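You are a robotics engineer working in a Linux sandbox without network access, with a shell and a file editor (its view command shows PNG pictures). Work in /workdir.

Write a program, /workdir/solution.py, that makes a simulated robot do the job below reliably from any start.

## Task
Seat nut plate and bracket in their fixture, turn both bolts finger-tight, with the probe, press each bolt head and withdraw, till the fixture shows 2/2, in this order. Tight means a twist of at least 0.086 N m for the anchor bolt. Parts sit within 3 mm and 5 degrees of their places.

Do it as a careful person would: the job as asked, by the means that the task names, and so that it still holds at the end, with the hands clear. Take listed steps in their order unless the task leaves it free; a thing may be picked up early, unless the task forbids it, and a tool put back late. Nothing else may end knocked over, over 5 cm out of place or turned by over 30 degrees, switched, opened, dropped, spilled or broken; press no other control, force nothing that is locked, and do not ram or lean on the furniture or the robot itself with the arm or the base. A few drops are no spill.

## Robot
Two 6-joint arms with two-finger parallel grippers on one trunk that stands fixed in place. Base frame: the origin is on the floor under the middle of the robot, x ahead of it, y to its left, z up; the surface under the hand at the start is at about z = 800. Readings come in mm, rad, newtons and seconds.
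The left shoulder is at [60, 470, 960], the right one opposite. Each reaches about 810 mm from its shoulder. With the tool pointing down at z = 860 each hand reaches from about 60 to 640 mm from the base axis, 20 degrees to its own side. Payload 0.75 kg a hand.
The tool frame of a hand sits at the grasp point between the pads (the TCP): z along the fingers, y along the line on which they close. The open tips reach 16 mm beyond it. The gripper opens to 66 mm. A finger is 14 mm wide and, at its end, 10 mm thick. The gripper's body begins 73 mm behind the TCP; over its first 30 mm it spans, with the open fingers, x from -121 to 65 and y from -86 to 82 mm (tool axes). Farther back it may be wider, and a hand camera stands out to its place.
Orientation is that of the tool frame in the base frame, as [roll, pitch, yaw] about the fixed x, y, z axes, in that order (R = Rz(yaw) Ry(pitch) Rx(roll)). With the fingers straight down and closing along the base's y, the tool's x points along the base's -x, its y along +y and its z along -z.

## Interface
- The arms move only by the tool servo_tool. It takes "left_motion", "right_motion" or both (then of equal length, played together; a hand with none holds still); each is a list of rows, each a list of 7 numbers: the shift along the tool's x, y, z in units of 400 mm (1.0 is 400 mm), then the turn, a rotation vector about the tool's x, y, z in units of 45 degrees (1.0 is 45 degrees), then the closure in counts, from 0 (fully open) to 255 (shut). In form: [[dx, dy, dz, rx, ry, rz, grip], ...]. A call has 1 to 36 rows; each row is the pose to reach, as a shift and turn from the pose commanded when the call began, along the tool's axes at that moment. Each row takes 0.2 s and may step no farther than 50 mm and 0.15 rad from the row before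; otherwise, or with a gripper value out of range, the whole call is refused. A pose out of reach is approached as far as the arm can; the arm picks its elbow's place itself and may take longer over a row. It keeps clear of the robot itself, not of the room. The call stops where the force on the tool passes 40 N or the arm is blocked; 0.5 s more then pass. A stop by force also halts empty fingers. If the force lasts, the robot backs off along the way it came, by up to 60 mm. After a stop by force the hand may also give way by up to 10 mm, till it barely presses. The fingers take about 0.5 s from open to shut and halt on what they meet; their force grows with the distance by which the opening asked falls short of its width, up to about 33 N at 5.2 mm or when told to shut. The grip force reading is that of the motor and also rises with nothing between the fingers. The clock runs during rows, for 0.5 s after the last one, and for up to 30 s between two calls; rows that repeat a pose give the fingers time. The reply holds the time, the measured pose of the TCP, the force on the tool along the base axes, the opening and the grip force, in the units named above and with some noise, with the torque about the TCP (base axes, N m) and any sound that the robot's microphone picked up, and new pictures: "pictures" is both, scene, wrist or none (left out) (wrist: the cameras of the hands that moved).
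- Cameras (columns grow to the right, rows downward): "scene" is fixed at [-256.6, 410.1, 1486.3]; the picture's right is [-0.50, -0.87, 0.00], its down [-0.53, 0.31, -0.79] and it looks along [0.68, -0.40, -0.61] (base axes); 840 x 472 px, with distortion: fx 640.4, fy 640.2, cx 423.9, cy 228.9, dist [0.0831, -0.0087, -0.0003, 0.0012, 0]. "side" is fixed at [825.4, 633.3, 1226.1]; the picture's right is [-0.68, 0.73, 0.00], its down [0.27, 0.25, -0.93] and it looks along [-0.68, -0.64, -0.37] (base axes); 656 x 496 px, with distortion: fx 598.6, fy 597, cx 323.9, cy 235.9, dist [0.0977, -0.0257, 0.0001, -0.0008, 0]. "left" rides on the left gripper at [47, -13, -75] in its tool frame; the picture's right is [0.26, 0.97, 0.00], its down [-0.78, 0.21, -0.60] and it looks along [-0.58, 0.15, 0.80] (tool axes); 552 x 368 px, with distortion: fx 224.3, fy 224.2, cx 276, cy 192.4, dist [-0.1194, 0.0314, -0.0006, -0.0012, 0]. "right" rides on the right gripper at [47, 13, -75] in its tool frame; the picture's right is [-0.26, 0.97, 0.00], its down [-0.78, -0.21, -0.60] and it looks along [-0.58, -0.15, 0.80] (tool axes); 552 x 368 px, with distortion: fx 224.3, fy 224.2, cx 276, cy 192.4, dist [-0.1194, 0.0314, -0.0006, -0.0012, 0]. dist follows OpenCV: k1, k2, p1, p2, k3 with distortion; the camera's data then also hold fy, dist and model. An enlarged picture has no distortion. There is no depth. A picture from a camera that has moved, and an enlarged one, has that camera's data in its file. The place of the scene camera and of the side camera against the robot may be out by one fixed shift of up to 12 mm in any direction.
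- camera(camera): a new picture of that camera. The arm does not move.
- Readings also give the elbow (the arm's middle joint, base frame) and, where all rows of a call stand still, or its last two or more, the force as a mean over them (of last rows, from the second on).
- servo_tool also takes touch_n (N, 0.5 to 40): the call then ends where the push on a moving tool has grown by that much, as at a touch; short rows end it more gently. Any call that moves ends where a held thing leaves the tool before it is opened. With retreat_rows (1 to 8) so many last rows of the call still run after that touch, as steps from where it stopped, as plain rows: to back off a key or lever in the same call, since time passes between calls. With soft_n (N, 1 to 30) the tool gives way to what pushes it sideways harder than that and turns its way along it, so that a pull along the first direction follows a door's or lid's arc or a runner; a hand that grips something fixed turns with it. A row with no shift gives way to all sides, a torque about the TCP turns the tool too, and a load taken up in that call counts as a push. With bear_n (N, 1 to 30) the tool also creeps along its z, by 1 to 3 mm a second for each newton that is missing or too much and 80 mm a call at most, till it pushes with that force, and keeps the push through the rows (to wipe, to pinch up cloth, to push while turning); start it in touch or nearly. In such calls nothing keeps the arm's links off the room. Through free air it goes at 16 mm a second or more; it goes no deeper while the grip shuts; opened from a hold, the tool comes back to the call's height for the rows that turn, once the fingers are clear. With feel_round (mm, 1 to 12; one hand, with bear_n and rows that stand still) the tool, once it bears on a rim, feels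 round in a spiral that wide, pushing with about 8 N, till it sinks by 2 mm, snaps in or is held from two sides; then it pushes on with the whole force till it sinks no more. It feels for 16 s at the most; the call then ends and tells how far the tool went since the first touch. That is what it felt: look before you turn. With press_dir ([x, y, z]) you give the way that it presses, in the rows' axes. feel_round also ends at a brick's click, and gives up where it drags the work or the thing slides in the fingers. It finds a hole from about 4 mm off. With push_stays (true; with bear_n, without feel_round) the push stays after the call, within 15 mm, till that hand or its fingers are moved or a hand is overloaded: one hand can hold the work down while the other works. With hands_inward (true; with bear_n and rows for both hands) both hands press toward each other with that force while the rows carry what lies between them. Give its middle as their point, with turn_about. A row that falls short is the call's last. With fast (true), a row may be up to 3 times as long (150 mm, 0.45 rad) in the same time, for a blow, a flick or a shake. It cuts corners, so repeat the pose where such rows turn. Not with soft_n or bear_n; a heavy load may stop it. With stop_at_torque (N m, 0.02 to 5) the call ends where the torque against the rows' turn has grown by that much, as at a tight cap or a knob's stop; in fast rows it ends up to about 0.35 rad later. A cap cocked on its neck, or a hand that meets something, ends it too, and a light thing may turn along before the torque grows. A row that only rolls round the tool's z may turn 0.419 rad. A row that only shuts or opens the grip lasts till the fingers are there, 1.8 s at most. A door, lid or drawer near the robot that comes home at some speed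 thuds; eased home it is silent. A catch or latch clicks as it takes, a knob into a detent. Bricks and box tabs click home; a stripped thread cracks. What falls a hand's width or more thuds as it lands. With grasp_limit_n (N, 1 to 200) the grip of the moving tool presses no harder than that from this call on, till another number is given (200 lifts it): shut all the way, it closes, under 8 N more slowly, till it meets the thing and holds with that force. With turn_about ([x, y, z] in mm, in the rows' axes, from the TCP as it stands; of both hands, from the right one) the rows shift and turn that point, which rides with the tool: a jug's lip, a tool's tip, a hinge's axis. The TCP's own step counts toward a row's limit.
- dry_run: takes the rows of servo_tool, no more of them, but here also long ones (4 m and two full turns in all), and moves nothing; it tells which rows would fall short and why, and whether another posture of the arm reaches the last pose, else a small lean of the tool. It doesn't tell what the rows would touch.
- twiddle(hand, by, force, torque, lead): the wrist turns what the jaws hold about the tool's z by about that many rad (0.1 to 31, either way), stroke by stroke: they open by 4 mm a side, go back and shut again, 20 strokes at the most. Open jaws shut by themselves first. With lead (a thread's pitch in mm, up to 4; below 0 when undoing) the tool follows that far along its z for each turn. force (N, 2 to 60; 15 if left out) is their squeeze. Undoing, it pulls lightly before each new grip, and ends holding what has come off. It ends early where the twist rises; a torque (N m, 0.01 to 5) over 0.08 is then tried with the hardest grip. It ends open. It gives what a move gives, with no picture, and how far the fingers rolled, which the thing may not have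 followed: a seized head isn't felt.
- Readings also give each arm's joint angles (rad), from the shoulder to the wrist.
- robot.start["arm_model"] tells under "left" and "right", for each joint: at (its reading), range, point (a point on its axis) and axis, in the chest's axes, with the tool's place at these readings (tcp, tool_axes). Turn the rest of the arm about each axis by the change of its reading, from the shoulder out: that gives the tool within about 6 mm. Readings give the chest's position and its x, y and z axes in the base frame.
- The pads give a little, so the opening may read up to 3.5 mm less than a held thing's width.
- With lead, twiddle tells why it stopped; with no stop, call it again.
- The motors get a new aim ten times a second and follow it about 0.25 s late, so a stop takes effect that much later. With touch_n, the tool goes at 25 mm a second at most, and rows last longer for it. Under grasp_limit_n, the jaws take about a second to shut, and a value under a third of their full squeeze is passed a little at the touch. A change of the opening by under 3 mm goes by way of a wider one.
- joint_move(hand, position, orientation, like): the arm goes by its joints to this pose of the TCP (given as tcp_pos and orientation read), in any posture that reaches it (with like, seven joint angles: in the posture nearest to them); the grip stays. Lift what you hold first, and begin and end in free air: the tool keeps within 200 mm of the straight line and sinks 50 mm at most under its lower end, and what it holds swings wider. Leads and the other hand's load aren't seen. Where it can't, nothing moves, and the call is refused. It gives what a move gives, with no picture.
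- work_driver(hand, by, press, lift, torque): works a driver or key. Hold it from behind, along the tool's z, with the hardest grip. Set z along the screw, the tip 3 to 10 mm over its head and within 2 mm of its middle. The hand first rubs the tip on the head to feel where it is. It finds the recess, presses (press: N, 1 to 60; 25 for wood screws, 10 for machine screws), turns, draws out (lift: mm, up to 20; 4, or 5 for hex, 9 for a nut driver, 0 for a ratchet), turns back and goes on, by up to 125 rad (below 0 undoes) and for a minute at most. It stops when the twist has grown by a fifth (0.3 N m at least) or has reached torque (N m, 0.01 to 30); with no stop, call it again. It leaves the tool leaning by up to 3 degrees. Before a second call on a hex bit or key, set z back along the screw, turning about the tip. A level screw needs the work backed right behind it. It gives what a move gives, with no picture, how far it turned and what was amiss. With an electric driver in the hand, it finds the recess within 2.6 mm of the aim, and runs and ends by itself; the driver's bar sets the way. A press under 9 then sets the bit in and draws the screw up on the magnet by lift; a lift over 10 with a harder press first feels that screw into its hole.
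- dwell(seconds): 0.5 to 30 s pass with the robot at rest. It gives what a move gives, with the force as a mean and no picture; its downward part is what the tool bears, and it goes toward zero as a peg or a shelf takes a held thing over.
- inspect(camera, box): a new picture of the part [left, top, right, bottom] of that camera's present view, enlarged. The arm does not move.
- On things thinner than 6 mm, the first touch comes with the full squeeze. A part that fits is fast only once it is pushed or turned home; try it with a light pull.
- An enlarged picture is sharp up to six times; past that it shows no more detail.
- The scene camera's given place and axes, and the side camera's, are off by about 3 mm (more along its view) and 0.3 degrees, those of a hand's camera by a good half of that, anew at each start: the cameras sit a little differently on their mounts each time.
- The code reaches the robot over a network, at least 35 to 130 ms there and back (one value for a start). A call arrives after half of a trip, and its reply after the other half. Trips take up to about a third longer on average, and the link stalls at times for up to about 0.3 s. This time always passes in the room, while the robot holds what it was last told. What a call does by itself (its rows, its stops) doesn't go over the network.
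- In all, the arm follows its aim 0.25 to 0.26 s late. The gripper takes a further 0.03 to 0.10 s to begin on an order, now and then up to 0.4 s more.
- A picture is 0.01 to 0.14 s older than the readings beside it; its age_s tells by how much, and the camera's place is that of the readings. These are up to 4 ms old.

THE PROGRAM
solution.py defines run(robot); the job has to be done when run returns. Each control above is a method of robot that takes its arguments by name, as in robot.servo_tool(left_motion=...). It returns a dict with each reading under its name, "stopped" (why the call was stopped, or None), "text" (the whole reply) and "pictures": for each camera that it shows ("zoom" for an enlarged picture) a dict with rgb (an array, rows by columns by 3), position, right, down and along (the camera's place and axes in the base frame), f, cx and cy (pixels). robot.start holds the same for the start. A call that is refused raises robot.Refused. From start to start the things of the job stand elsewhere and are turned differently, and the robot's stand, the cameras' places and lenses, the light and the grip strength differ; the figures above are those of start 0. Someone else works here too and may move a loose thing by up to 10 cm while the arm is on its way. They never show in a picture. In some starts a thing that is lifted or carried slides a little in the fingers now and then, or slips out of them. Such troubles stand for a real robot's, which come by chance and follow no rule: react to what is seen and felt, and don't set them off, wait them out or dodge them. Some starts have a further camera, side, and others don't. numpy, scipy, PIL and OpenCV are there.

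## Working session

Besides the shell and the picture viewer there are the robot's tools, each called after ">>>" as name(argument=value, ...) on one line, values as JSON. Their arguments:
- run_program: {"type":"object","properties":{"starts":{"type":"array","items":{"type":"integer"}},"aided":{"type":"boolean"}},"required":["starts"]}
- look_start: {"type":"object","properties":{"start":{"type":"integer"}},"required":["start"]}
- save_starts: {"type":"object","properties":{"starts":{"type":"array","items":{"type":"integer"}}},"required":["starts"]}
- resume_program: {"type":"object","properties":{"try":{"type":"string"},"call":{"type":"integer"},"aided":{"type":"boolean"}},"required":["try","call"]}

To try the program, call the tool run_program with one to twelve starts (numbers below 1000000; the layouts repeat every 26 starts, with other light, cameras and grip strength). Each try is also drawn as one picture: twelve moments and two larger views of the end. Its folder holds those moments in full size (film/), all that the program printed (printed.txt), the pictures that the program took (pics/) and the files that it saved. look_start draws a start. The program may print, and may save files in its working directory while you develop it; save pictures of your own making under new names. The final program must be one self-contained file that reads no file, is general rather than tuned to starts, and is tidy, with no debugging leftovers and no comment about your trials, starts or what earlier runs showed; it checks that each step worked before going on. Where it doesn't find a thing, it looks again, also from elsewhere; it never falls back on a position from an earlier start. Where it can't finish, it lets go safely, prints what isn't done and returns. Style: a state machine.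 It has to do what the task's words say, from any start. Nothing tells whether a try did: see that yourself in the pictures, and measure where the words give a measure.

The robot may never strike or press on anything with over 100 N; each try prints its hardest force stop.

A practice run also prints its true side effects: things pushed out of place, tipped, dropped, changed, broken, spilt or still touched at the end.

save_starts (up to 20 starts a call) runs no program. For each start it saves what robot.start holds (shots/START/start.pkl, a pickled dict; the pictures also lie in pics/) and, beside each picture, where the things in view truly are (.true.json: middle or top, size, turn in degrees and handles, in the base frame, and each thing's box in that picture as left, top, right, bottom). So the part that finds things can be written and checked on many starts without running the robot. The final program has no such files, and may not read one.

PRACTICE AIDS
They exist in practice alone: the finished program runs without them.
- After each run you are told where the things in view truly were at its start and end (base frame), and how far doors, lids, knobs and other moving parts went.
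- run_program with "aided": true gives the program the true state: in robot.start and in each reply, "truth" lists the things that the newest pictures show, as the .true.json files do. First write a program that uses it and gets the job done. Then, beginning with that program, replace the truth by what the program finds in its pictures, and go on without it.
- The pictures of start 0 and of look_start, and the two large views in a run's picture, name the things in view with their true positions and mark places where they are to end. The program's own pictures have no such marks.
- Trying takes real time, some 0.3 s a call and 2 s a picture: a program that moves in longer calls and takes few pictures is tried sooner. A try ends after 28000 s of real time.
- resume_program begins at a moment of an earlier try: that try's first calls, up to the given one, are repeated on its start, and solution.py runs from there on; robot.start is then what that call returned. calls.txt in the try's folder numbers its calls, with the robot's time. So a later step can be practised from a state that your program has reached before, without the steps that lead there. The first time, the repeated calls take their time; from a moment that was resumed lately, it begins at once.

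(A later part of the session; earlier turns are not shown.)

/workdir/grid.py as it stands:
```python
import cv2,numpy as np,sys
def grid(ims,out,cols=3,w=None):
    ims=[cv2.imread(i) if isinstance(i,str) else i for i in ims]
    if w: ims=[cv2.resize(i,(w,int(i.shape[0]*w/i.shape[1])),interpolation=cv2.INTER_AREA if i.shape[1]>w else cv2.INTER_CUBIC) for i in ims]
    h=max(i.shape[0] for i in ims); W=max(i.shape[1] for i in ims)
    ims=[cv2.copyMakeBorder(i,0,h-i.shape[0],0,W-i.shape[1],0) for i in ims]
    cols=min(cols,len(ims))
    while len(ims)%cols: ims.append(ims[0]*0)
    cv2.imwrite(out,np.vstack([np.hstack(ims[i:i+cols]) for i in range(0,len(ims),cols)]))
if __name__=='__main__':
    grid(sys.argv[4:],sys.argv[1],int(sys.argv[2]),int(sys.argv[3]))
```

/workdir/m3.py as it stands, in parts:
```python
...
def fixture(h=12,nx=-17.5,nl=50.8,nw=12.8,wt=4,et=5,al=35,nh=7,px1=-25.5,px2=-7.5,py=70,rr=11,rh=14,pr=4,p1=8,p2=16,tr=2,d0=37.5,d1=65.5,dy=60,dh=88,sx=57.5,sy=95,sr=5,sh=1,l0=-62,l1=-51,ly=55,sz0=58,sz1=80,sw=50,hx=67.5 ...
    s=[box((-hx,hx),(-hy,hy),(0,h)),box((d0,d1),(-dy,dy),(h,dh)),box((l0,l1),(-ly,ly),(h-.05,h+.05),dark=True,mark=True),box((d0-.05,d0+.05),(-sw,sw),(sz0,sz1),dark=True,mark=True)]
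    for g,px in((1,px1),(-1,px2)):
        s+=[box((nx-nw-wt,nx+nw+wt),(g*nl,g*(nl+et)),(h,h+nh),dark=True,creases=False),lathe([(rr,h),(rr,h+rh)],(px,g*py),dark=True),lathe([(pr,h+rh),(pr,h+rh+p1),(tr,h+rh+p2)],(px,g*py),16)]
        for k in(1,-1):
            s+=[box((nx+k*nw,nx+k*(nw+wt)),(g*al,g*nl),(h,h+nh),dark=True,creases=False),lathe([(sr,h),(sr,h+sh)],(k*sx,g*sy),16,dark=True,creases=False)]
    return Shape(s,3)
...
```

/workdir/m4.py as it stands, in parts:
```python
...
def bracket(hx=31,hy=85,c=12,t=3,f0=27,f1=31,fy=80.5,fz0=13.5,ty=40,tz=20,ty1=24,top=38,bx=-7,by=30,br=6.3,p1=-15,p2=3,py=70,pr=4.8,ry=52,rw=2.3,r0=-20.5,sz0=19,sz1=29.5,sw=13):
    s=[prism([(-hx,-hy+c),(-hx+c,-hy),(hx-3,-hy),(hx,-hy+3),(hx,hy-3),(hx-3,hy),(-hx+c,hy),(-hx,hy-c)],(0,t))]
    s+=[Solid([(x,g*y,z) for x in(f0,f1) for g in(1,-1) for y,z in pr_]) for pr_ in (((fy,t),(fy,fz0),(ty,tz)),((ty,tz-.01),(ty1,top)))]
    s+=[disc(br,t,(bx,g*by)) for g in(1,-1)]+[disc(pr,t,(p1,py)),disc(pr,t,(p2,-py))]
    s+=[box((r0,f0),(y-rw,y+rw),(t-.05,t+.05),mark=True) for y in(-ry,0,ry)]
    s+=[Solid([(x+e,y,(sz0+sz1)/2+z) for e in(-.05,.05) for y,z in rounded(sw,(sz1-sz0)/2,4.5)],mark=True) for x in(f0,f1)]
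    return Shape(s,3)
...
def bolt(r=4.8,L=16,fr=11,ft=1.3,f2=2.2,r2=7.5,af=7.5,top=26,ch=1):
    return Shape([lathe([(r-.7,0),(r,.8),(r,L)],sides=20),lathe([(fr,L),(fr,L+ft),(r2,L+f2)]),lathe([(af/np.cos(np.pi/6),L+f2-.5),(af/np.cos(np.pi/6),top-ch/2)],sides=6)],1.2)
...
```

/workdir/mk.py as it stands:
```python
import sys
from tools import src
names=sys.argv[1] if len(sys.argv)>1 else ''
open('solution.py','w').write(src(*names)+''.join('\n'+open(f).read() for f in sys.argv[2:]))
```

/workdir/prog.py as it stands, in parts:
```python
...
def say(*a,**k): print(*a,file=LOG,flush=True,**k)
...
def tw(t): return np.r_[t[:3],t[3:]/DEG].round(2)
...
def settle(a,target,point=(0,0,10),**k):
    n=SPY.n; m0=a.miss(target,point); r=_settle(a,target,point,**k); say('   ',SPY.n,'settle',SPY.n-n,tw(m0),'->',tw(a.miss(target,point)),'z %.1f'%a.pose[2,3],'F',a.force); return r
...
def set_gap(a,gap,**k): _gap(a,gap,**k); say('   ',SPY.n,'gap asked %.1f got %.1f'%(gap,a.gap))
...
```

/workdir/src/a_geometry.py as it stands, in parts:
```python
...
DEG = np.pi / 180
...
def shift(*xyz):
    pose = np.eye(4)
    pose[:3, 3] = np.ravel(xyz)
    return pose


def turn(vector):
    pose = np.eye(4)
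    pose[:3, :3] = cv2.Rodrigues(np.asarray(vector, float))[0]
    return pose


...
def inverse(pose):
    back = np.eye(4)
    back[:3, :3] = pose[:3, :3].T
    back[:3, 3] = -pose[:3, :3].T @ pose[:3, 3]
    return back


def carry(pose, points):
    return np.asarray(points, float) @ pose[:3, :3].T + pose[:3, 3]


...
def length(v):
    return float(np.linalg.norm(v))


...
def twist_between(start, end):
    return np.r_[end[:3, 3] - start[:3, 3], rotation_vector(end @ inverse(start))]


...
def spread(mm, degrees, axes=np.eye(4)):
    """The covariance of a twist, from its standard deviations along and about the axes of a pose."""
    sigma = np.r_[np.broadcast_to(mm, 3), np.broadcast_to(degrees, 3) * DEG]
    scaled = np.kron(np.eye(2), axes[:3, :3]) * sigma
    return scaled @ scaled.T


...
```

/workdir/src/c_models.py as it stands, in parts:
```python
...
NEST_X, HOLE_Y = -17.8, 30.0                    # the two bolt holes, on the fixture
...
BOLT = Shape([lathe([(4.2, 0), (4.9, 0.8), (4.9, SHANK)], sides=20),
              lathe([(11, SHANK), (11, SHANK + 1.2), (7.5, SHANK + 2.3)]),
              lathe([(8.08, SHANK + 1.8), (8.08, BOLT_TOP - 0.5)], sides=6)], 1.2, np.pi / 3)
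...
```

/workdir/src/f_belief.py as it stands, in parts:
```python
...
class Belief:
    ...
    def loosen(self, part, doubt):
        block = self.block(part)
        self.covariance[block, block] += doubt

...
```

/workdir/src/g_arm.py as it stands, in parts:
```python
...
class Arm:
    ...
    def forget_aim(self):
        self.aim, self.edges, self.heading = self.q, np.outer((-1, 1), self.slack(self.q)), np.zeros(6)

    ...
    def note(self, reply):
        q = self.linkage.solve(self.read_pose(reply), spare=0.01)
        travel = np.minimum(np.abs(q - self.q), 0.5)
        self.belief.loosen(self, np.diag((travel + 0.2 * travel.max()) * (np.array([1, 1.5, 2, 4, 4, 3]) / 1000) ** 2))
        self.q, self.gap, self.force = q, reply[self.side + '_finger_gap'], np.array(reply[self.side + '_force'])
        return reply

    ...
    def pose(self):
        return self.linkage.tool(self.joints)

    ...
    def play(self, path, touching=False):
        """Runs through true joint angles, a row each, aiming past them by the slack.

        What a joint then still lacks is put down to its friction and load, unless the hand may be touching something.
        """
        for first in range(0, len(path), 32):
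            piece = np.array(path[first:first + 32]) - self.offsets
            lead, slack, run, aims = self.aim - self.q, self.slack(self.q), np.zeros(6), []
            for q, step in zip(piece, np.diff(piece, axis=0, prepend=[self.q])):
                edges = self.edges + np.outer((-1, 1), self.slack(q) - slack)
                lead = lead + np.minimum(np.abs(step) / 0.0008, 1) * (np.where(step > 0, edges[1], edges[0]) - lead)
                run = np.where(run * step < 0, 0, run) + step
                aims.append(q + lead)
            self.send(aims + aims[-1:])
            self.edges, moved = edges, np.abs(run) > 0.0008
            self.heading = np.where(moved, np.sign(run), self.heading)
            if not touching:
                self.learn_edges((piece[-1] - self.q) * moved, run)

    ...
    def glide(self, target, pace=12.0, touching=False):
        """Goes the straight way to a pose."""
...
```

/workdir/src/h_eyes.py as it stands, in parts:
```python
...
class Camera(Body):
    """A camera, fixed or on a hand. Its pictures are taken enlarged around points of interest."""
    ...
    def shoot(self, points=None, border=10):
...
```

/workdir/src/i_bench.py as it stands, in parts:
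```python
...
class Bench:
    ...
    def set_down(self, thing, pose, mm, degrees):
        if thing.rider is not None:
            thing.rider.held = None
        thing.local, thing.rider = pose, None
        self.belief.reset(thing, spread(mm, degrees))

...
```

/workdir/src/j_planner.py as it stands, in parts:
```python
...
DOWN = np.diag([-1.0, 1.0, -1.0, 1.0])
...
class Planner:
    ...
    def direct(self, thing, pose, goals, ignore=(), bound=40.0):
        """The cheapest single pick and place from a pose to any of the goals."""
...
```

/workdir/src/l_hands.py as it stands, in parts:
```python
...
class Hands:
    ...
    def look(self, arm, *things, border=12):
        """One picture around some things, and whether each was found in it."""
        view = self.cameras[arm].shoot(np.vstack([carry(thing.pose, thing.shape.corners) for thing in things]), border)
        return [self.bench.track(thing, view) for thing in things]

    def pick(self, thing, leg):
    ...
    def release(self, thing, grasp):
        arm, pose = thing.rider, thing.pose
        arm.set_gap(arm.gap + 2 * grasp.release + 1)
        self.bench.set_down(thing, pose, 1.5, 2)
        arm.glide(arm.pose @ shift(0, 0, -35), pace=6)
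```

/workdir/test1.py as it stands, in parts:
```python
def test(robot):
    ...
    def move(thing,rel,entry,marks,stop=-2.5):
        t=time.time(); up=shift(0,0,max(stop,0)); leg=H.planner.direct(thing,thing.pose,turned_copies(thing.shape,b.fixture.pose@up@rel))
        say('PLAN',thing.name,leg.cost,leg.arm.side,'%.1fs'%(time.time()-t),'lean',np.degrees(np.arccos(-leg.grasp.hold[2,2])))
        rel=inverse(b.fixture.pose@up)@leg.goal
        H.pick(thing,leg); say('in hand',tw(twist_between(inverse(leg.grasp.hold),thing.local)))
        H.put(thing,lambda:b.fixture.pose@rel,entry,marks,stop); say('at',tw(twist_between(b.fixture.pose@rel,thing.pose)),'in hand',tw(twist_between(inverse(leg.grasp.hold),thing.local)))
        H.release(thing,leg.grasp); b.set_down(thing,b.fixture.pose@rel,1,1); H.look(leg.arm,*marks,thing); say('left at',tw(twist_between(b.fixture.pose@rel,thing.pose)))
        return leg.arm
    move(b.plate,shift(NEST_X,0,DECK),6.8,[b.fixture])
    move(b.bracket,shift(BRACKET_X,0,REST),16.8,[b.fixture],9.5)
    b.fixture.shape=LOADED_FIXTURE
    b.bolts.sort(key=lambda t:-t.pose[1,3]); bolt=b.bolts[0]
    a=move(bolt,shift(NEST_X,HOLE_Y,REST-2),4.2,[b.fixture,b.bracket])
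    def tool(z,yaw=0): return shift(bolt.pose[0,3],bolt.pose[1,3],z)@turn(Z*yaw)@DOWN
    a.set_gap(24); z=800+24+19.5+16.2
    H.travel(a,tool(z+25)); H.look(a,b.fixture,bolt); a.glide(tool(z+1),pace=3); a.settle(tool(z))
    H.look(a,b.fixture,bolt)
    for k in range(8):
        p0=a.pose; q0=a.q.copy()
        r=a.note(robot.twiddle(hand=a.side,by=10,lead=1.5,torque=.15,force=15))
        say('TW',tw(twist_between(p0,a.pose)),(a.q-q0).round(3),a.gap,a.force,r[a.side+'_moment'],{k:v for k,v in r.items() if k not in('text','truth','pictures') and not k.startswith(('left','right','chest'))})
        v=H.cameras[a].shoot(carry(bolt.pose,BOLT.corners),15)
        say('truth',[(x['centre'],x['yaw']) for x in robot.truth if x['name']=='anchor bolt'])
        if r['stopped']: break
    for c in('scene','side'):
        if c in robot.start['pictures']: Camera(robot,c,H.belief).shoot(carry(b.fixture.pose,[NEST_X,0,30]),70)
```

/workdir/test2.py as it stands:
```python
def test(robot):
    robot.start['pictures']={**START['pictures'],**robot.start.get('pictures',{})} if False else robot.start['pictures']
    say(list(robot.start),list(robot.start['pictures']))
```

>>> run_program(starts=[4,10,14], aided=true)

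```text
start 4: the program ran to its end; ended at 106 s after 61 calls; force stops 0; side effects: none; picture: runs/017_start4/film.png
truly, at the start (base frame, mm): nut plate middle [286.0, 319.0, 807.0], turned -140.0 degrees; anchor bracket middle [422.0, 347.0, 819.0], turned -121.0 degrees; anchor bolt middle [349.0, -42.0, 813.0], turned 124.0 degrees; anchor bolt middle [249.0, -2.0, 813.0], turned 80.0 degrees; probe middle [465.0, -19.0, 890.0], turned -140.0 degrees; bracket fixture middle [358.0, 90.0, 844.0], turned -90.0 degrees; bolt block middle [305.0, -100.0, 811.0], turned -90.0 degrees; right nest clamp middle [605.0, -151.0, 882.0], turned to 0.0 degrees (shut 0.0, open 100.0); shop rag middle [373.0, -342.0, 801.0]; right bench drawer middle [390.0, 50.0, 677.0], slid to 0.0 (shut 0.0, open 330.0); left nest clamp middle [605.0, 331.0, 882.0], turned to 0.0 degrees (shut 0.0, open 100.0); seat pan middle [630.0, 90.0, 843.0], turned -90.0 degrees
truly, at the end (base frame, mm): nut plate middle [340.0, 90.0, 819.0], turned 90.0 degrees; anchor bracket middle [356.0, 351.0, 819.0], turned -129.0 degrees; anchor bolt middle [349.0, -42.0, 813.0], turned 124.0 degrees; anchor bolt middle [249.0, -2.0, 813.0], turned 80.0 degrees; probe middle [465.0, -19.0, 890.0], turned -140.0 degrees; bracket fixture middle [358.0, 90.0, 844.0], turned -90.0 degrees; alignment pin middle [545.0, 400.0, 827.0], turned -70.0 degrees; left nest clamp middle [605.0, 331.0, 882.0], turned to 0.0 degrees (shut 0.0, open 100.0); alignment pin middle [545.0, 435.0, 827.0], turned -90.0 degrees; flange bolt middle [545.0, 515.0, 826.0], turned -44.0 degrees; bolt tray middle [580.0, 560.0, 818.0], turned -90.0 degrees; flange bolt middle [580.0, 605.0, 826.0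], turned -21.0 degrees; seat pan middle [630.0, 90.0, 843.0], turned -90.0 degrees; shop rag middle [373.0, -342.0, 801.0]; scrap dish middle [720.0, 510.0, 815.0], turned -88.0 degrees; right bench drawer middle [390.0, 50.0, 677.0], slid to 0.0 (shut 0.0, open 330.0)
truly, parts that move: right nest clamp turns from 0 (shut) to 100 (open) degrees: 0 at the start, 0 to 0 on the way, 0 at the end; right bench drawer slides from 0 (shut) to 330 (open) mm: 0 at the start, 0 to 0 on the way, 0 at the end; left nest clamp turns from 0 (shut) to 100 (open) degrees: 0 at the start, 0 to 0 on the way, 0 at the end
EXC

start 10: the program ran to its end; ended at 115 s after 74 calls; force stops 0; side effects: none; picture: runs/017_start10/film.png
truly, at the start (base frame, mm): nut plate middle [332.0, 404.0, 807.0], turned 28.0 degrees; anchor bracket middle [448.0, 494.0, 819.0], turned -98.0 degrees; anchor bolt middle [462.0, 229.0, 813.0], turned 103.0 degrees; anchor bolt middle [366.0, 96.0, 813.0], turned -75.0 degrees; probe middle [307.0, -63.0, 890.0], turned -99.0 degrees; bracket fixture middle [358.0, 240.0, 844.0], turned -90.0 degrees; shop rag middle [373.0, -192.0, 801.0]; left nest clamp middle [605.0, 481.0, 882.0], turned to 0.0 degrees (shut 0.0, open 100.0); battery charger plug middle [740.0, -280.0, 940.0], turned -90.0 degrees; alignment pin middle [545.0, 550.0, 827.0], turned -70.0 degrees; battery charger middle [660.0, -240.0, 823.0], turned -90.0 degrees; seat pan middle [629.0, 240.0, 843.0], turned -90.0 degrees; bolt block middle [305.0, 50.0, 811.0], turned -90.0 degrees; alignment pin middle [545.0, 585.0, 827.0], turned -90.0 degrees; battery charger cord middle [710.0, -275.0, 828.0]
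truly, at the end (base frame, mm): nut plate middle [340.0, 240.0, 819.0], turned -89.0 degrees; anchor bracket middle [369.0, 490.0, 819.0], turned -99.0 degrees; anchor bolt middle [462.0, 229.0, 813.0], turned 103.0 degrees; anchor bolt middle [366.0, 96.0, 813.0], turned -75.0 degrees; probe middle [307.0, -63.0, 890.0], turned -99.0 degrees; bracket fixture middle [358.0, 240.0, 844.0], turned -90.0 degrees; alignment pin middle [545.0, 550.0, 827.0], turned -70.0 degrees; alignment pin middle [545.0, 585.0, 827.0], turned -90.0 degrees; left nest clamp middle [605.0, 481.0, 882.0], turned to 0.0 degrees (shut 0.0, open 100.0); flange bolt middle [545.0, 665.0, 826.0], turned -44.0 degrees; flange bolt middle [580.0, 665.0, 826.0], turned 25.0 degrees; flange bolt middle [545.0, 710.0, 826.0], turned -67.0 degrees; flange bolt middle [580.0, 710.0, 826.0], turned 2.0 degrees; bolt tray middle [580.0, 710.0, 818.0], turned -90.0 degrees; flange bolt middle [545.0, 755.0, 826.0], turned -90.0 degrees; flange bolt middle [615.0, 710.0, 826.0], turned 71.0 degrees
truly, parts that move: left nest clamp turns from 0 (shut) to 100 (open) degrees: 0 at the start, 0 to 0 on the way, 0 at the end; right nest clamp turns from 0 (shut) to 100 (open) degrees: 0 at the start, 0 to 0 on the way, 0 at the end; right bench drawer slides from 0 (shut) to 330 (open) mm: 0 at the start, 0 to 0 on the way, 0 at the end
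EXC

start 14: the program ran to its end; ended at 403 s after 179 calls; force stops 0; side effects: none; picture: runs/017_start14/film.png
truly, at the start (base frame, mm): nut plate middle [308.0, 349.0, 807.0], turned -112.0 degrees; anchor bracket middle [417.0, 396.0, 819.0], turned 107.0 degrees; anchor bolt middle [253.0, 160.0, 813.0], turned 20.0 degrees; anchor bolt middle [452.0, 4.0, 813.0], turned -130.0 degrees; probe middle [465.0, 63.0, 890.0], turned -162.0 degrees; bracket fixture middle [358.0, 140.0, 844.0], turned -90.0 degrees; shop rag middle [373.0, -292.0, 801.0]; left nest clamp middle [605.0, 381.0, 882.0], turned to 0.0 degrees (shut 0.0, open 100.0); alignment pin middle [545.0, 450.0, 827.0], turned -70.0 degrees; battery charger plug middle [740.0, -380.0, 940.0], turned -90.0 degrees; alignment pin middle [545.0, 485.0, 827.0], turned -90.0 degrees; battery charger middle [660.0, -340.0, 823.0], turned -90.0 degrees; battery charger cord middle [710.0, -375.0, 828.0]; seat pan middle [629.0, 140.0, 843.0], turned -90.0 degrees; battery pack middle [700.0, -230.0, 826.0], turned -90.0 degrees
truly, at the end (base frame, mm): nut plate middle [340.0, 139.0, 819.0], turned 90.0 degrees; anchor bracket middle [347.0, 140.0, 845.0], turned -90.0 degrees; anchor bolt middle [339.0, 169.0, 835.0], turned 91.0 degrees; anchor bolt middle [452.0, 4.0, 813.0], turned -130.0 degrees; probe middle [465.0, 63.0, 890.0], turned -162.0 degrees; bracket fixture middle [358.0, 140.0, 844.0], turned -90.0 degrees; right bench drawer middle [390.0, 100.0, 677.0], slid to 0.0 (shut 0.0, open 330.0); bolt block middle [305.0, -50.0, 811.0], turned -90.0 degrees; seat pan middle [629.0, 140.0, 843.0], turned -90.0 degrees; left nest clamp middle [605.0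, 381.0, 882.0], turned to 0.0 degrees (shut 0.0, open 100.0); alignment pin middle [545.0, 450.0, 827.0], turned -70.0 degrees; shop rag middle [373.0, -292.0, 801.0]; right nest clamp middle [605.0, -101.0, 882.0], turned to 0.0 degrees (shut 0.0, open 100.0); alignment pin middle [545.0, 485.0, 827.0], turned -90.0 degrees; flange bolt middle [545.0, 565.0, 826.0], turned -44.0 degrees
truly, parts that move: left nest clamp turns from 0 (shut) to 100 (open) degrees: 0 at the start, 0 to 0 on the way, 0 at the end; right bench drawer slides from 0 (shut) to 330 (open) mm: 0 at the start, 0 to 0 on the way, 0 at the end; right nest clamp turns from 0 (shut) to 100 (open) degrees: 0 at the start, 0 to 0 on the way, 0 at the end
```

```bash
cd /workdir && for s in 4 10; do sed -n '/PLAN bracket/,$p' runs/017_start$s/log.txt | grep -v -E 'fit fix|File|\^\^|~~|^    [a-zA-Z]|play|settle' | cut -c1-200; echo; done; sed -n '/PLAN bracket/,/PLAN first/p' runs/017_start14/log.txt | grep -E 'gap|fit br|hand|first|second|at '| cut -c1-120;  sed -n '/gap asked 24/,$p' runs/017_start14/log.txt | grep -v play | cut -c1-330
```

```text
PLAN bracket 2.0120293694555706 left 0.3s lean 0.0
    59 gap asked 19.0 got 19.4
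    61 fit bracket sup 0.05 seen 0.64 [-4.14 -0.62 -0.24 -0.02  0.04 -2.8 ] sd [3.81 3.78 0.96 0.35 0.38 3.22]
Traceback (most recent call last):
<run_path>.Setback: the bracket is not where it was


PLAN bracket 1.9790406520787935 left 0.2s lean 0.0
    56 gap asked 19.0 got 19.8
    58 fit bracket sup 0.67 seen 0.71 [ 1.72 -0.6   0.8  -0.03  0.07 -1.07] sd [3.79 3.83 0.94 0.35 0.39 3.22]
    60 fit bracket sup 0.67 seen 0.66 [ 0.47  0.46  0.74  0.04  0.27 -0.09] sd [0.5  0.66 0.8  0.32 0.34 0.31]
    68 fit bracket sup 0.67 seen 0.63 [ 0.09  0.4   0.53 -0.04  0.29 -0.09] sd [0.39 0.57 0.7  0.29 0.31 0.26]
    70 gap asked 0.0 got 2.9
    71 fit bracket sup 0.65 seen 0.42 [ 0.34  0.56  2.01 -1.07 -0.94  0.06] sd [0.87 1.56 1.64 3.98 3.04 3.01]
    73 fit bracket sup 0.69 seen 0.42 [ 0.49  0.14  0.89  0.42 -1.28 -0.03] sd [1.03 1.15 1.28 3.09 3.04 3.02]
in hand [ 1.09  0.69 -1.92 -2.55 -0.06 -0.12]
    74 servo_tool TEXT ['stopped in row 14 (left hand): the held thing left the tool; the commanded pose is now the measured one']
Traceback (most recent call last):
<run_path>.Setback: the left arm was stopped: stopped in row 14 (left hand): the held thing left the tool; the commanded pose is now the measured one


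    51 gap asked 19.0 got 19.4
    53 fit bracket sup 0.76 seen 0.70 [ 4.12 -5.45 -0.09 -0.05  0.09 -0.17] sd [3.86 3.77 1.01 0.34 0.39 3.22]
    55 fit bracket sup 0.78 seen 0.66 [-0.09  0.09  0.24 -0.05 -0.04  0.01] sd [0.61 0.6  0.81 0.32 0.33 0.31]
    66 fit bracket sup 0.78 seen 0.61 [-0.09  0.11 -0.02 -0.02  0.01 -0.04] sd [0.49 0.51 0.7  0.3  0.3  0.27]
    69 gap asked 0.0 got 2.6
    70 fit bracket sup 0.78 seen 0.41 [ 0.18  0.92  0.18 -0.05 -0.27 -0.04] sd [0.94 1.52 1.64 3.93 3.11 3.01]
    72 fit bracket sup 0.78 seen 0.41 [-0.04  0.01  0.05 -0.13  0.02 -0.  ] sd [1.06 1.12 1.28 3.06 3.04 3.02]
in hand [-0.58  0.29 -0.11 -0.4   0.28  0.12]
    77 fit bracket sup 0.76 seen 0.41 [-0.12 -0.87 -2.5  -0.94  0.4   0.17] sd [1.04 1.13 1.27 2.09 2.05 2.03]
    79 fit bracket sup 0.72 seen 0.42 [ 0.24 -0.38 -0.8  -0.22 -0.26 -0.04] sd [0.28 0.53 0.79 0.61 0.5  0.35]
   first [-0.53  0.07 12.84 -0.07 -0.22  0.3 ] [-2.1  0.6  3.3]
   second [ 0.07 -0.68 10.35 -0.07 -0.22  0.19] [-10.8   9.9  -0.4]
    91 fit bracket sup 0.81 seen 0.41 [ 0.   -0.29 -0.31 -0.04 -0.01  0.06] sd [0.23 0.48 0.7  0.48 0.39 0.29]
at [ 0.99 -0.41 10.21 -0.24 -0.3   0.15] in hand [-1.36  0.26  2.33 -0.19 -0.86 -0.03]
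    92 gap asked 9.6 got 9.4
    94 fit bracket sup 0.54 seen 0.53 [-0.3  -0.92  2.06  0.46 -0.96 -0.46] sd [1.32 1.44 1.28 1.03 1.03 1.15]
left at [-0.25 -1.12  1.47  0.47 -0.9  -0.44]
PLAN first bolt 0.05333253862138813 left 0.2s lean 0.0
    163 gap asked 24.0 got 23.5
    165 fit fixL sup 0.82 seen 0.49 [-0.23  0.45 -0.59  0.37  0.01  0.09] sd [0.76 0.65 0.76 0.26 0.26 0.26]
    165 fit bolt sup 0.69 seen 1.00 [-0.45  0.27  1.59  0.38 -0.37  0.56] sd [0.7  0.48 1.01 0.82 0.8  1.04]
    172 settle 6 [-0.73 -0.57 -1.52  0.03 -0.06 -0.13] -> [-0.4  -0.25  0.57  0.3  -0.4  -0.13] z 859.1 F [-0.1 -1.3 10.4]
    173 fit fixL sup 0.78 seen 0.47 [-0.05 -0.19  0.48  0.18 -0.05  0.03] sd [0.55 0.39 0.67 0.24 0.25 0.25]
    173 fit bolt sup 0.67 seen 0.92 [-0.84 -0.    1.58  0.41  0.24  0.51] sd [0.57 0.36 0.79 0.68 0.69 0.94]
    174 twiddle TEXT ['fingers rolled: 5.707', 'strokes: 5']
TW [ -4.75  -2.21  -5.73   1.99  -0.24 161.42] [-0.01  0.01  0.    0.01  0.    3.45] 65.7 [ 3.6 -4.4 -0.5] [0.08, -0.08, -0.01] {'stopped': None, 't': 333.4, 'fingers rolled': 5.707, 'strokes': 5}
truth [([341.0, 169.0, 840.0], 97.0), ([452.0, 4.0, 813.0], -130.0)]
    176 twiddle TEXT ['stopped: the force on the tool changed by as much as was asked; the commanded pose is now the measured one', 'fingers rolled: 0.035', 'strokes: 2']
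TW [  0.48  -0.84  14.21   1.99  -1.31 140.1 ] [-0.   -0.02 -0.02  0.01  0.05 -2.46] 65.8 [-2.5  3.9 -1.7] [-0.28, -0.39, -0.02] {'stopped': 'the force on the tool changed by as much as was asked; the commanded pose is now the measured one', 't': 402.9, 'fingers rolled': 0.035, 'strokes': 2}
truth [([339.0, 169.0, 835.0], 91.0), ([452.0, 4.0, 813.0], -130.0)]
```

```bash
cd /workdir && tail -9 runs/017_start14/calls.txt; ls runs/017_start14/pics | tail -12; P=$(ls runs/017_start14/pics/*.png | tail -5); python grid.py v/a.jpg 3 500 runs/017_start14/f173_bolt.jpg $P
```

```text
171 270.7 s servo_tool
172 271.6 s servo_tool
173 271.7 s inspect
174 333.4 s twiddle
175 333.5 s inspect
176 402.9 s twiddle
177 402.9 s inspect
178 403.0 s inspect
179 403.1 s inspect
195_zoom.json
195_zoom.png
204_zoom.json
204_zoom.png
207_zoom.json
207_zoom.png
210_zoom.json
210_zoom.png
211_zoom.json
211_zoom.png
212_zoom.json
212_zoom.png
```

View /workdir/v/a.jpg

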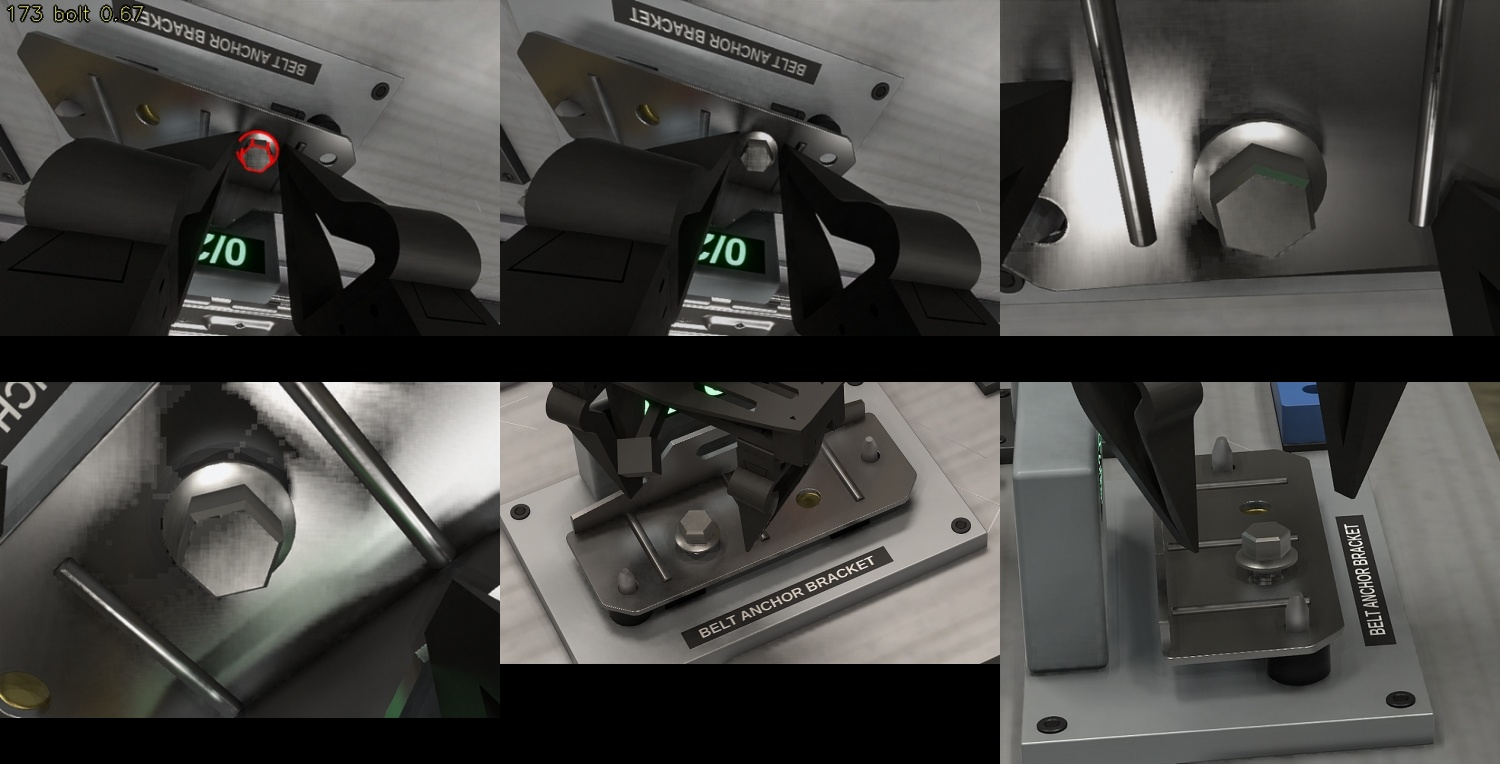

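```bash
cd /workdir && sed -i 's/range(0, len(path), 32)/range(0, len(path), 24)/; s/path\[first:first + 32\]/path[first:first + 24]/' src/g_arm.py && python - <<'E'
s=open('test1.py').read()
i=s.index("    move(b.plate,")
head=s[:i]
tail=s[i:s.index("    for k in range(8):")]+'''    say('limits',a.linkage.low,a.linkage.high)
    def truth():
        H.cameras[a].shoot(carry(bolt.pose,BOLT.corners),15)
        return [(x['centre'],x['yaw']) for x in robot.truth if x['name']=='anchor bolt'][:1]
    def roll(to,dz=0,**k):
        d=to-a.aim[5]; n=int(abs(d)/.4)+1
        rows=[[0,0,dz*i/n/400,0,0,d*i/n/(np.pi/4),a.closure] for i in range(1,n+1)]
        r=a.note(robot.servo_tool(**{a.side+'_motion':rows+rows[-1:]*2},**k))
        a.aim=a.aim.copy(); a.aim[5]=to
        if r['stopped']: a.forget_aim()
        say('roll',a.q[5].round(2),'off',(a.pose[:3,3]-bolt.pose[:3,3]),a.gap,a.force,r[a.side+'_moment'],r['t'])
        return r['stopped']
    for k in range(13):
        roll(-2.6)
        T=shift(*bolt.pose[:2,3],0)@shift(0,0,bolt.pose[2,3]+20+16.2)@turn(Z*np.arctan2(-a.pose[1,0],-a.pose[0,0]))@DOWN
        a.settle(T,across=.7,upward=.8,degrees=1.5)
        a.set_gap(0); st=roll(2.6,stop_at_torque=.2); a.set_gap(23)
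        t=truth(); say('truth',t)
        bolt.local[2,3]=t[0][0][2]-13
        if st: break
    for c in('scene','side'):
        if c in robot.start['pictures']: Camera(robot,c,H.belief).shoot(carry(b.fixture.pose,[NEST_X,0,30]),70)
'''
slip='''    if abs(b.bracket.pose[1,3]-396)>2:
        t=b.bracket; home=t.pose.copy()
        for cycle in range(6):
          try:
            leg=H.planner.direct(t,t.pose,home[None]); a=leg.arm
            if cycle%2: leg.grasp.hold=leg.grasp.hold@shift(0,0,8)
            H.pick(t,leg); say('HAND',cycle,tw(twist_between(inverse(leg.grasp.hold),t.local)),a.gap)
            T=a.pose
            for d in (0,0,0,-50,0,-50,0):
                if d==0 and length(a.pose[:3,3]-T[:3,3])<10: robot.dwell(seconds=4)
                else: a.glide(shift(d,0,0)@T,pace=12)
                H.belief.loosen(t,spread(1.5,3)); H.look(a,t); say('HAND',d,tw(twist_between(inverse(leg.grasp.hold),t.local)),a.gap)
            a.glide(home@inverse(t.local),pace=3,touching=True); H.release(t,leg.grasp)
          except Setback as e:
            say('HAND',e); a.set_gap(20); a.held=None; a.glide(shift(0,0,60)@a.pose); H.cameras[a].shoot()
            x=[x for x in robot.truth if x['name']=='anchor bracket'][0]; say('HAND',x['centre'],x['tilt'])
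            b.set_down(t,shift(*x['centre'][:2],800)@turn(Z*(x['yaw']+90)*DEG),(2,2,.3),(.2,.2,1))
        return
'''
open('test2.py','w').write(head+slip+tail)
E
python mk.py abcdefghijl prog.py test2.py && python -c "import solution" && echo ok
```

```text
ok
```

>>> run_program(starts=[14,10,4,36], aided=true)

```text
start 14: the program ran to its end; ended at 152 s after 100 calls; force stops 0; side effects: none; picture: runs/018_start14/film.png
truly, at the start (base frame, mm): nut plate middle [308.0, 349.0, 807.0], turned -112.0 degrees; anchor bracket middle [417.0, 396.0, 819.0], turned 107.0 degrees; anchor bolt middle [253.0, 160.0, 813.0], turned 20.0 degrees; anchor bolt middle [452.0, 4.0, 813.0], turned -130.0 degrees; probe middle [465.0, 63.0, 890.0], turned -162.0 degrees; bracket fixture middle [358.0, 140.0, 844.0], turned -90.0 degrees; shop rag middle [373.0, -292.0, 801.0]; left nest clamp middle [605.0, 381.0, 882.0], turned to 0.0 degrees (shut 0.0, open 100.0); alignment pin middle [545.0, 450.0, 827.0], turned -70.0 degrees; battery charger plug middle [740.0, -380.0, 940.0], turned -90.0 degrees; alignment pin middle [545.0, 485.0, 827.0], turned -90.0 degrees; battery charger middle [660.0, -340.0, 823.0], turned -90.0 degrees; battery charger cord middle [710.0, -375.0, 828.0]; seat pan middle [629.0, 140.0, 843.0], turned -90.0 degrees; battery pack middle [700.0, -230.0, 826.0], turned -90.0 degrees
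truly, at the end (base frame, mm): nut plate middle [340.0, 140.0, 819.0], turned 90.0 degrees; anchor bracket middle [402.0, 390.0, 819.0], turned 106.0 degrees; anchor bolt middle [253.0, 160.0, 813.0], turned 20.0 degrees; anchor bolt middle [452.0, 4.0, 813.0], turned -130.0 degrees; probe middle [465.0, 63.0, 890.0], turned -162.0 degrees; bracket fixture middle [358.0, 140.0, 844.0], turned -90.0 degrees; alignment pin middle [545.0, 450.0, 827.0], turned -70.0 degrees; alignment pin middle [545.0, 485.0, 827.0], turned -90.0 degrees; left nest clamp middle [605.0, 381.0, 882.0], turned to 0.0 degrees (shut 0.0, open 100.0); bolt tray middle [580.0, 610.0, 818.0], turned -90.0 degrees; flange bolt middle [580.0, 655.0, 826.0], turned -21.0 degrees; shop rag middle [373.0, -292.0, 801.0]; flange bolt middle [615.0, 655.0, 826.0], turned 48.0 degrees; right bench drawer middle [390.0, 100.0, 677.0], slid to 0.0 (shut 0.0, open 330.0); seat pan middle [629.0, 140.0, 843.0], turned -90.0 degrees; scrap dish middle [720.0, 560.0, 815.0], turned -88.0 degrees
truly, parts that move: left nest clamp turns from 0 (shut) to 100 (open) degrees: 0 at the start, 0 to 0 on the way, 0 at the end; right bench drawer slides from 0 (shut) to 330 (open) mm: 0 at the start, 0 to 0 on the way, 0 at the end; right nest clamp turns from 0 (shut) to 100 (open) degrees: 0 at the start, 0 to 0 on the way, 0 at the end
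EXC

start 10: the program ran to its end; ended at 298 s after 198 calls; force stops 0; side effects: none; picture: runs/018_start10/film.png
truly, at the start (base frame, mm): nut plate middle [332.0, 404.0, 807.0], turned 28.0 degrees; anchor bracket middle [448.0, 494.0, 819.0], turned -98.0 degrees; anchor bolt middle [462.0, 229.0, 813.0], turned 103.0 degrees; anchor bolt middle [366.0, 96.0, 813.0], turned -75.0 degrees; probe middle [307.0, -63.0, 890.0], turned -99.0 degrees; bracket fixture middle [358.0, 240.0, 844.0], turned -90.0 degrees; shop rag middle [373.0, -192.0, 801.0]; left nest clamp middle [605.0, 481.0, 882.0], turned to 0.0 degrees (shut 0.0, open 100.0); battery charger plug middle [740.0, -280.0, 940.0], turned -90.0 degrees; alignment pin middle [545.0, 550.0, 827.0], turned -70.0 degrees; battery charger middle [660.0, -240.0, 823.0], turned -90.0 degrees; seat pan middle [629.0, 240.0, 843.0], turned -90.0 degrees; bolt block middle [305.0, 50.0, 811.0], turned -90.0 degrees; alignment pin middle [545.0, 585.0, 827.0], turned -90.0 degrees; battery charger cord middle [710.0, -275.0, 828.0]
truly, at the end (base frame, mm): nut plate middle [316.0, 399.0, 807.0], turned 31.0 degrees; anchor bracket middle [446.0, 495.0, 819.0], turned -97.0 degrees; anchor bolt middle [462.0, 229.0, 813.0], turned 103.0 degrees; anchor bolt middle [366.0, 96.0, 813.0], turned -75.0 degrees; probe middle [307.0, -63.0, 890.0], turned -99.0 degrees; bracket fixture middle [358.0, 240.0, 844.0], turned -90.0 degrees; alignment pin middle [545.0, 550.0, 827.0], turned -70.0 degrees; alignment pin middle [545.0, 585.0, 827.0], turned -90.0 degrees; left nest clamp middle [605.0, 481.0, 882.0], turned to 0.0 degrees (shut 0.0, open 100.0); flange bolt middle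 [545.0, 665.0, 826.0], turned -44.0 degrees; flange bolt middle [580.0, 665.0, 826.0], turned 25.0 degrees; flange bolt middle [545.0, 710.0, 826.0], turned -67.0 degrees; flange bolt middle [580.0, 710.0, 826.0], turned 2.0 degrees; bolt tray middle [580.0, 710.0, 818.0], turned -90.0 degrees; flange bolt middle [615.0, 710.0, 826.0], turned 71.0 degrees; flange bolt middle [545.0, 755.0, 826.0], turned -90.0 degrees
truly, parts that move: left nest clamp turns from 0 (shut) to 100 (open) degrees: 0 at the start, 0 to 0 on the way, 0 at the end; right nest clamp turns from 0 (shut) to 100 (open) degrees: 0 at the start, 0 to 0 on the way, 0 at the end; right bench drawer slides from 0 (shut) to 330 (open) mm: 0 at the start, 0 to 0 on the way, 0 at the end

start 4: the program ran to its end; ended at 322 s after 206 calls; force stops 0; side effects: none; picture: runs/018_start4/film.png
truly, at the start (base frame, mm): nut plate middle [286.0, 319.0, 807.0], turned -140.0 degrees; anchor bracket middle [422.0, 347.0, 819.0], turned -121.0 degrees; anchor bolt middle [349.0, -42.0, 813.0], turned 124.0 degrees; anchor bolt middle [249.0, -2.0, 813.0], turned 80.0 degrees; probe middle [465.0, -19.0, 890.0], turned -140.0 degrees; bracket fixture middle [358.0, 90.0, 844.0], turned -90.0 degrees; bolt block middle [305.0, -100.0, 811.0], turned -90.0 degrees; right nest clamp middle [605.0, -151.0, 882.0], turned to 0.0 degrees (shut 0.0, open 100.0); shop rag middle [373.0, -342.0, 801.0]; right bench drawer middle [390.0, 50.0, 677.0], slid to 0.0 (shut 0.0, open 330.0); left nest clamp middle [605.0, 331.0, 882.0], turned to 0.0 degrees (shut 0.0, open 100.0); seat pan middle [630.0, 90.0, 843.0], turned -90.0 degrees
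truly, at the end (base frame, mm): nut plate middle [275.0, 316.0, 807.0], turned -134.0 degrees; anchor bracket middle [420.0, 349.0, 819.0], turned -121.0 degrees; anchor bolt middle [349.0, -42.0, 813.0], turned 124.0 degrees; anchor bolt middle [249.0, -2.0, 813.0], turned 80.0 degrees; probe middle [465.0, -19.0, 890.0], turned -140.0 degrees; bracket fixture middle [358.0, 90.0, 844.0], turned -90.0 degrees; alignment pin middle [545.0, 400.0, 827.0], turned -70.0 degrees; alignment pin middle [545.0, 435.0, 827.0], turned -90.0 degrees; left nest clamp middle [605.0, 331.0, 882.0], turned to 0.0 degrees (shut 0.0, open 100.0); flange bolt middle [545.0, 515.0, 826.0], turned -44.0 degrees; bolt tray middle [580.0, 560.0, 818.0], turned -90.0 degrees; flange bolt middle [580.0, 605.0, 826.0], turned -21.0 degrees; seat pan middle [630.0, 90.0, 843.0], turned -90.0 degrees; scrap dish middle [720.0, 510.0, 815.0], turned -88.0 degrees; shop rag middle [373.0, -342.0, 801.0]; right bench drawer middle [390.0, 50.0, 677.0], slid to 0.0 (shut 0.0, open 330.0)
truly, parts that move: right nest clamp turns from 0 (shut) to 100 (open) degrees: 0 at the start, 0 to 0 on the way, 0 at the end; right bench drawer slides from 0 (shut) to 330 (open) mm: 0 at the start, 0 to 0 on the way, 0 at the end; left nest clamp turns from 0 (shut) to 100 (open) degrees: 0 at the start, 0 to 0 on the way, 0 at the end

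start 36: the program ran to its end; ended at 357 s after 243 calls; force stops 0; side effects: none; picture: runs/018_start36/film.png
truly, at the start (base frame, mm): nut plate middle [332.0, 404.0, 807.0], turned 28.0 degrees; anchor bracket middle [449.0, 494.0, 819.0], turned -98.0 degrees; anchor bolt middle [462.0, 229.0, 813.0], turned 103.0 degrees; anchor bolt middle [366.0, 96.0, 813.0], turned -75.0 degrees; probe middle [307.0, -63.0, 890.0], turned -99.0 degrees; bracket fixture middle [358.0, 240.0, 844.0], turned -90.0 degrees; bolt block middle [305.0, 50.0, 811.0], turned -90.0 degrees; shop rag middle [373.0, -192.0, 801.0]; right nest clamp middle [605.0, -1.0, 882.0], turned to 0.0 degrees (shut 0.0, open 100.0); right bench drawer middle [390.0, 200.0, 677.0], slid to 0.0 (shut 0.0, open 330.0)
truly, at the end (base frame, mm): nut plate middle [298.0, 390.0, 807.0], turned 37.0 degrees; anchor bracket middle [447.0, 496.0, 819.0], turned -98.0 degrees; anchor bolt middle [462.0, 229.0, 813.0], turned 103.0 degrees; anchor bolt middle [366.0, 96.0, 813.0], turned -75.0 degrees; probe middle [307.0, -63.0, 890.0], turned -99.0 degrees; bracket fixture middle [358.0, 240.0, 844.0], turned -90.0 degrees; alignment pin middle [545.0, 550.0, 827.0], turned -70.0 degrees; alignment pin middle [545.0, 585.0, 827.0], turned -90.0 degrees; left nest clamp middle [605.0, 481.0, 882.0], turned to 0.0 degrees (shut 0.0, open 100.0); flange bolt middle [545.0, 665.0, 826.0], turned -44.0 degrees; flange bolt middle [580.0, 710.0, 826.0], turned 2.0 degrees; bolt tray middle [580.0, 710.0, 818.0], turned -90.0 degrees; flange bolt middle [615.0, 755.0, 826.0], turned 48.0 degrees; scrap dish middle [720.0, 660.0, 815.0], turned -88.0 degrees; seat pan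 middle [630.0, 240.0, 843.0], turned -90.0 degrees; right bench drawer middle [390.0, 200.0, 677.0], slid to 0.0 (shut 0.0, open 330.0)
truly, parts that move: right nest clamp turns from 0 (shut) to 100 (open) degrees: 0 at the start, 0 to 0 on the way, 0 at the end; right bench drawer slides from 0 (shut) to 330 (open) mm: 0 at the start, 0 to 0 on the way, 0 at the end; left nest clamp turns from 0 (shut) to 100 (open) degrees: 0 at the start, 0 to 0 on the way, 0 at the end
```

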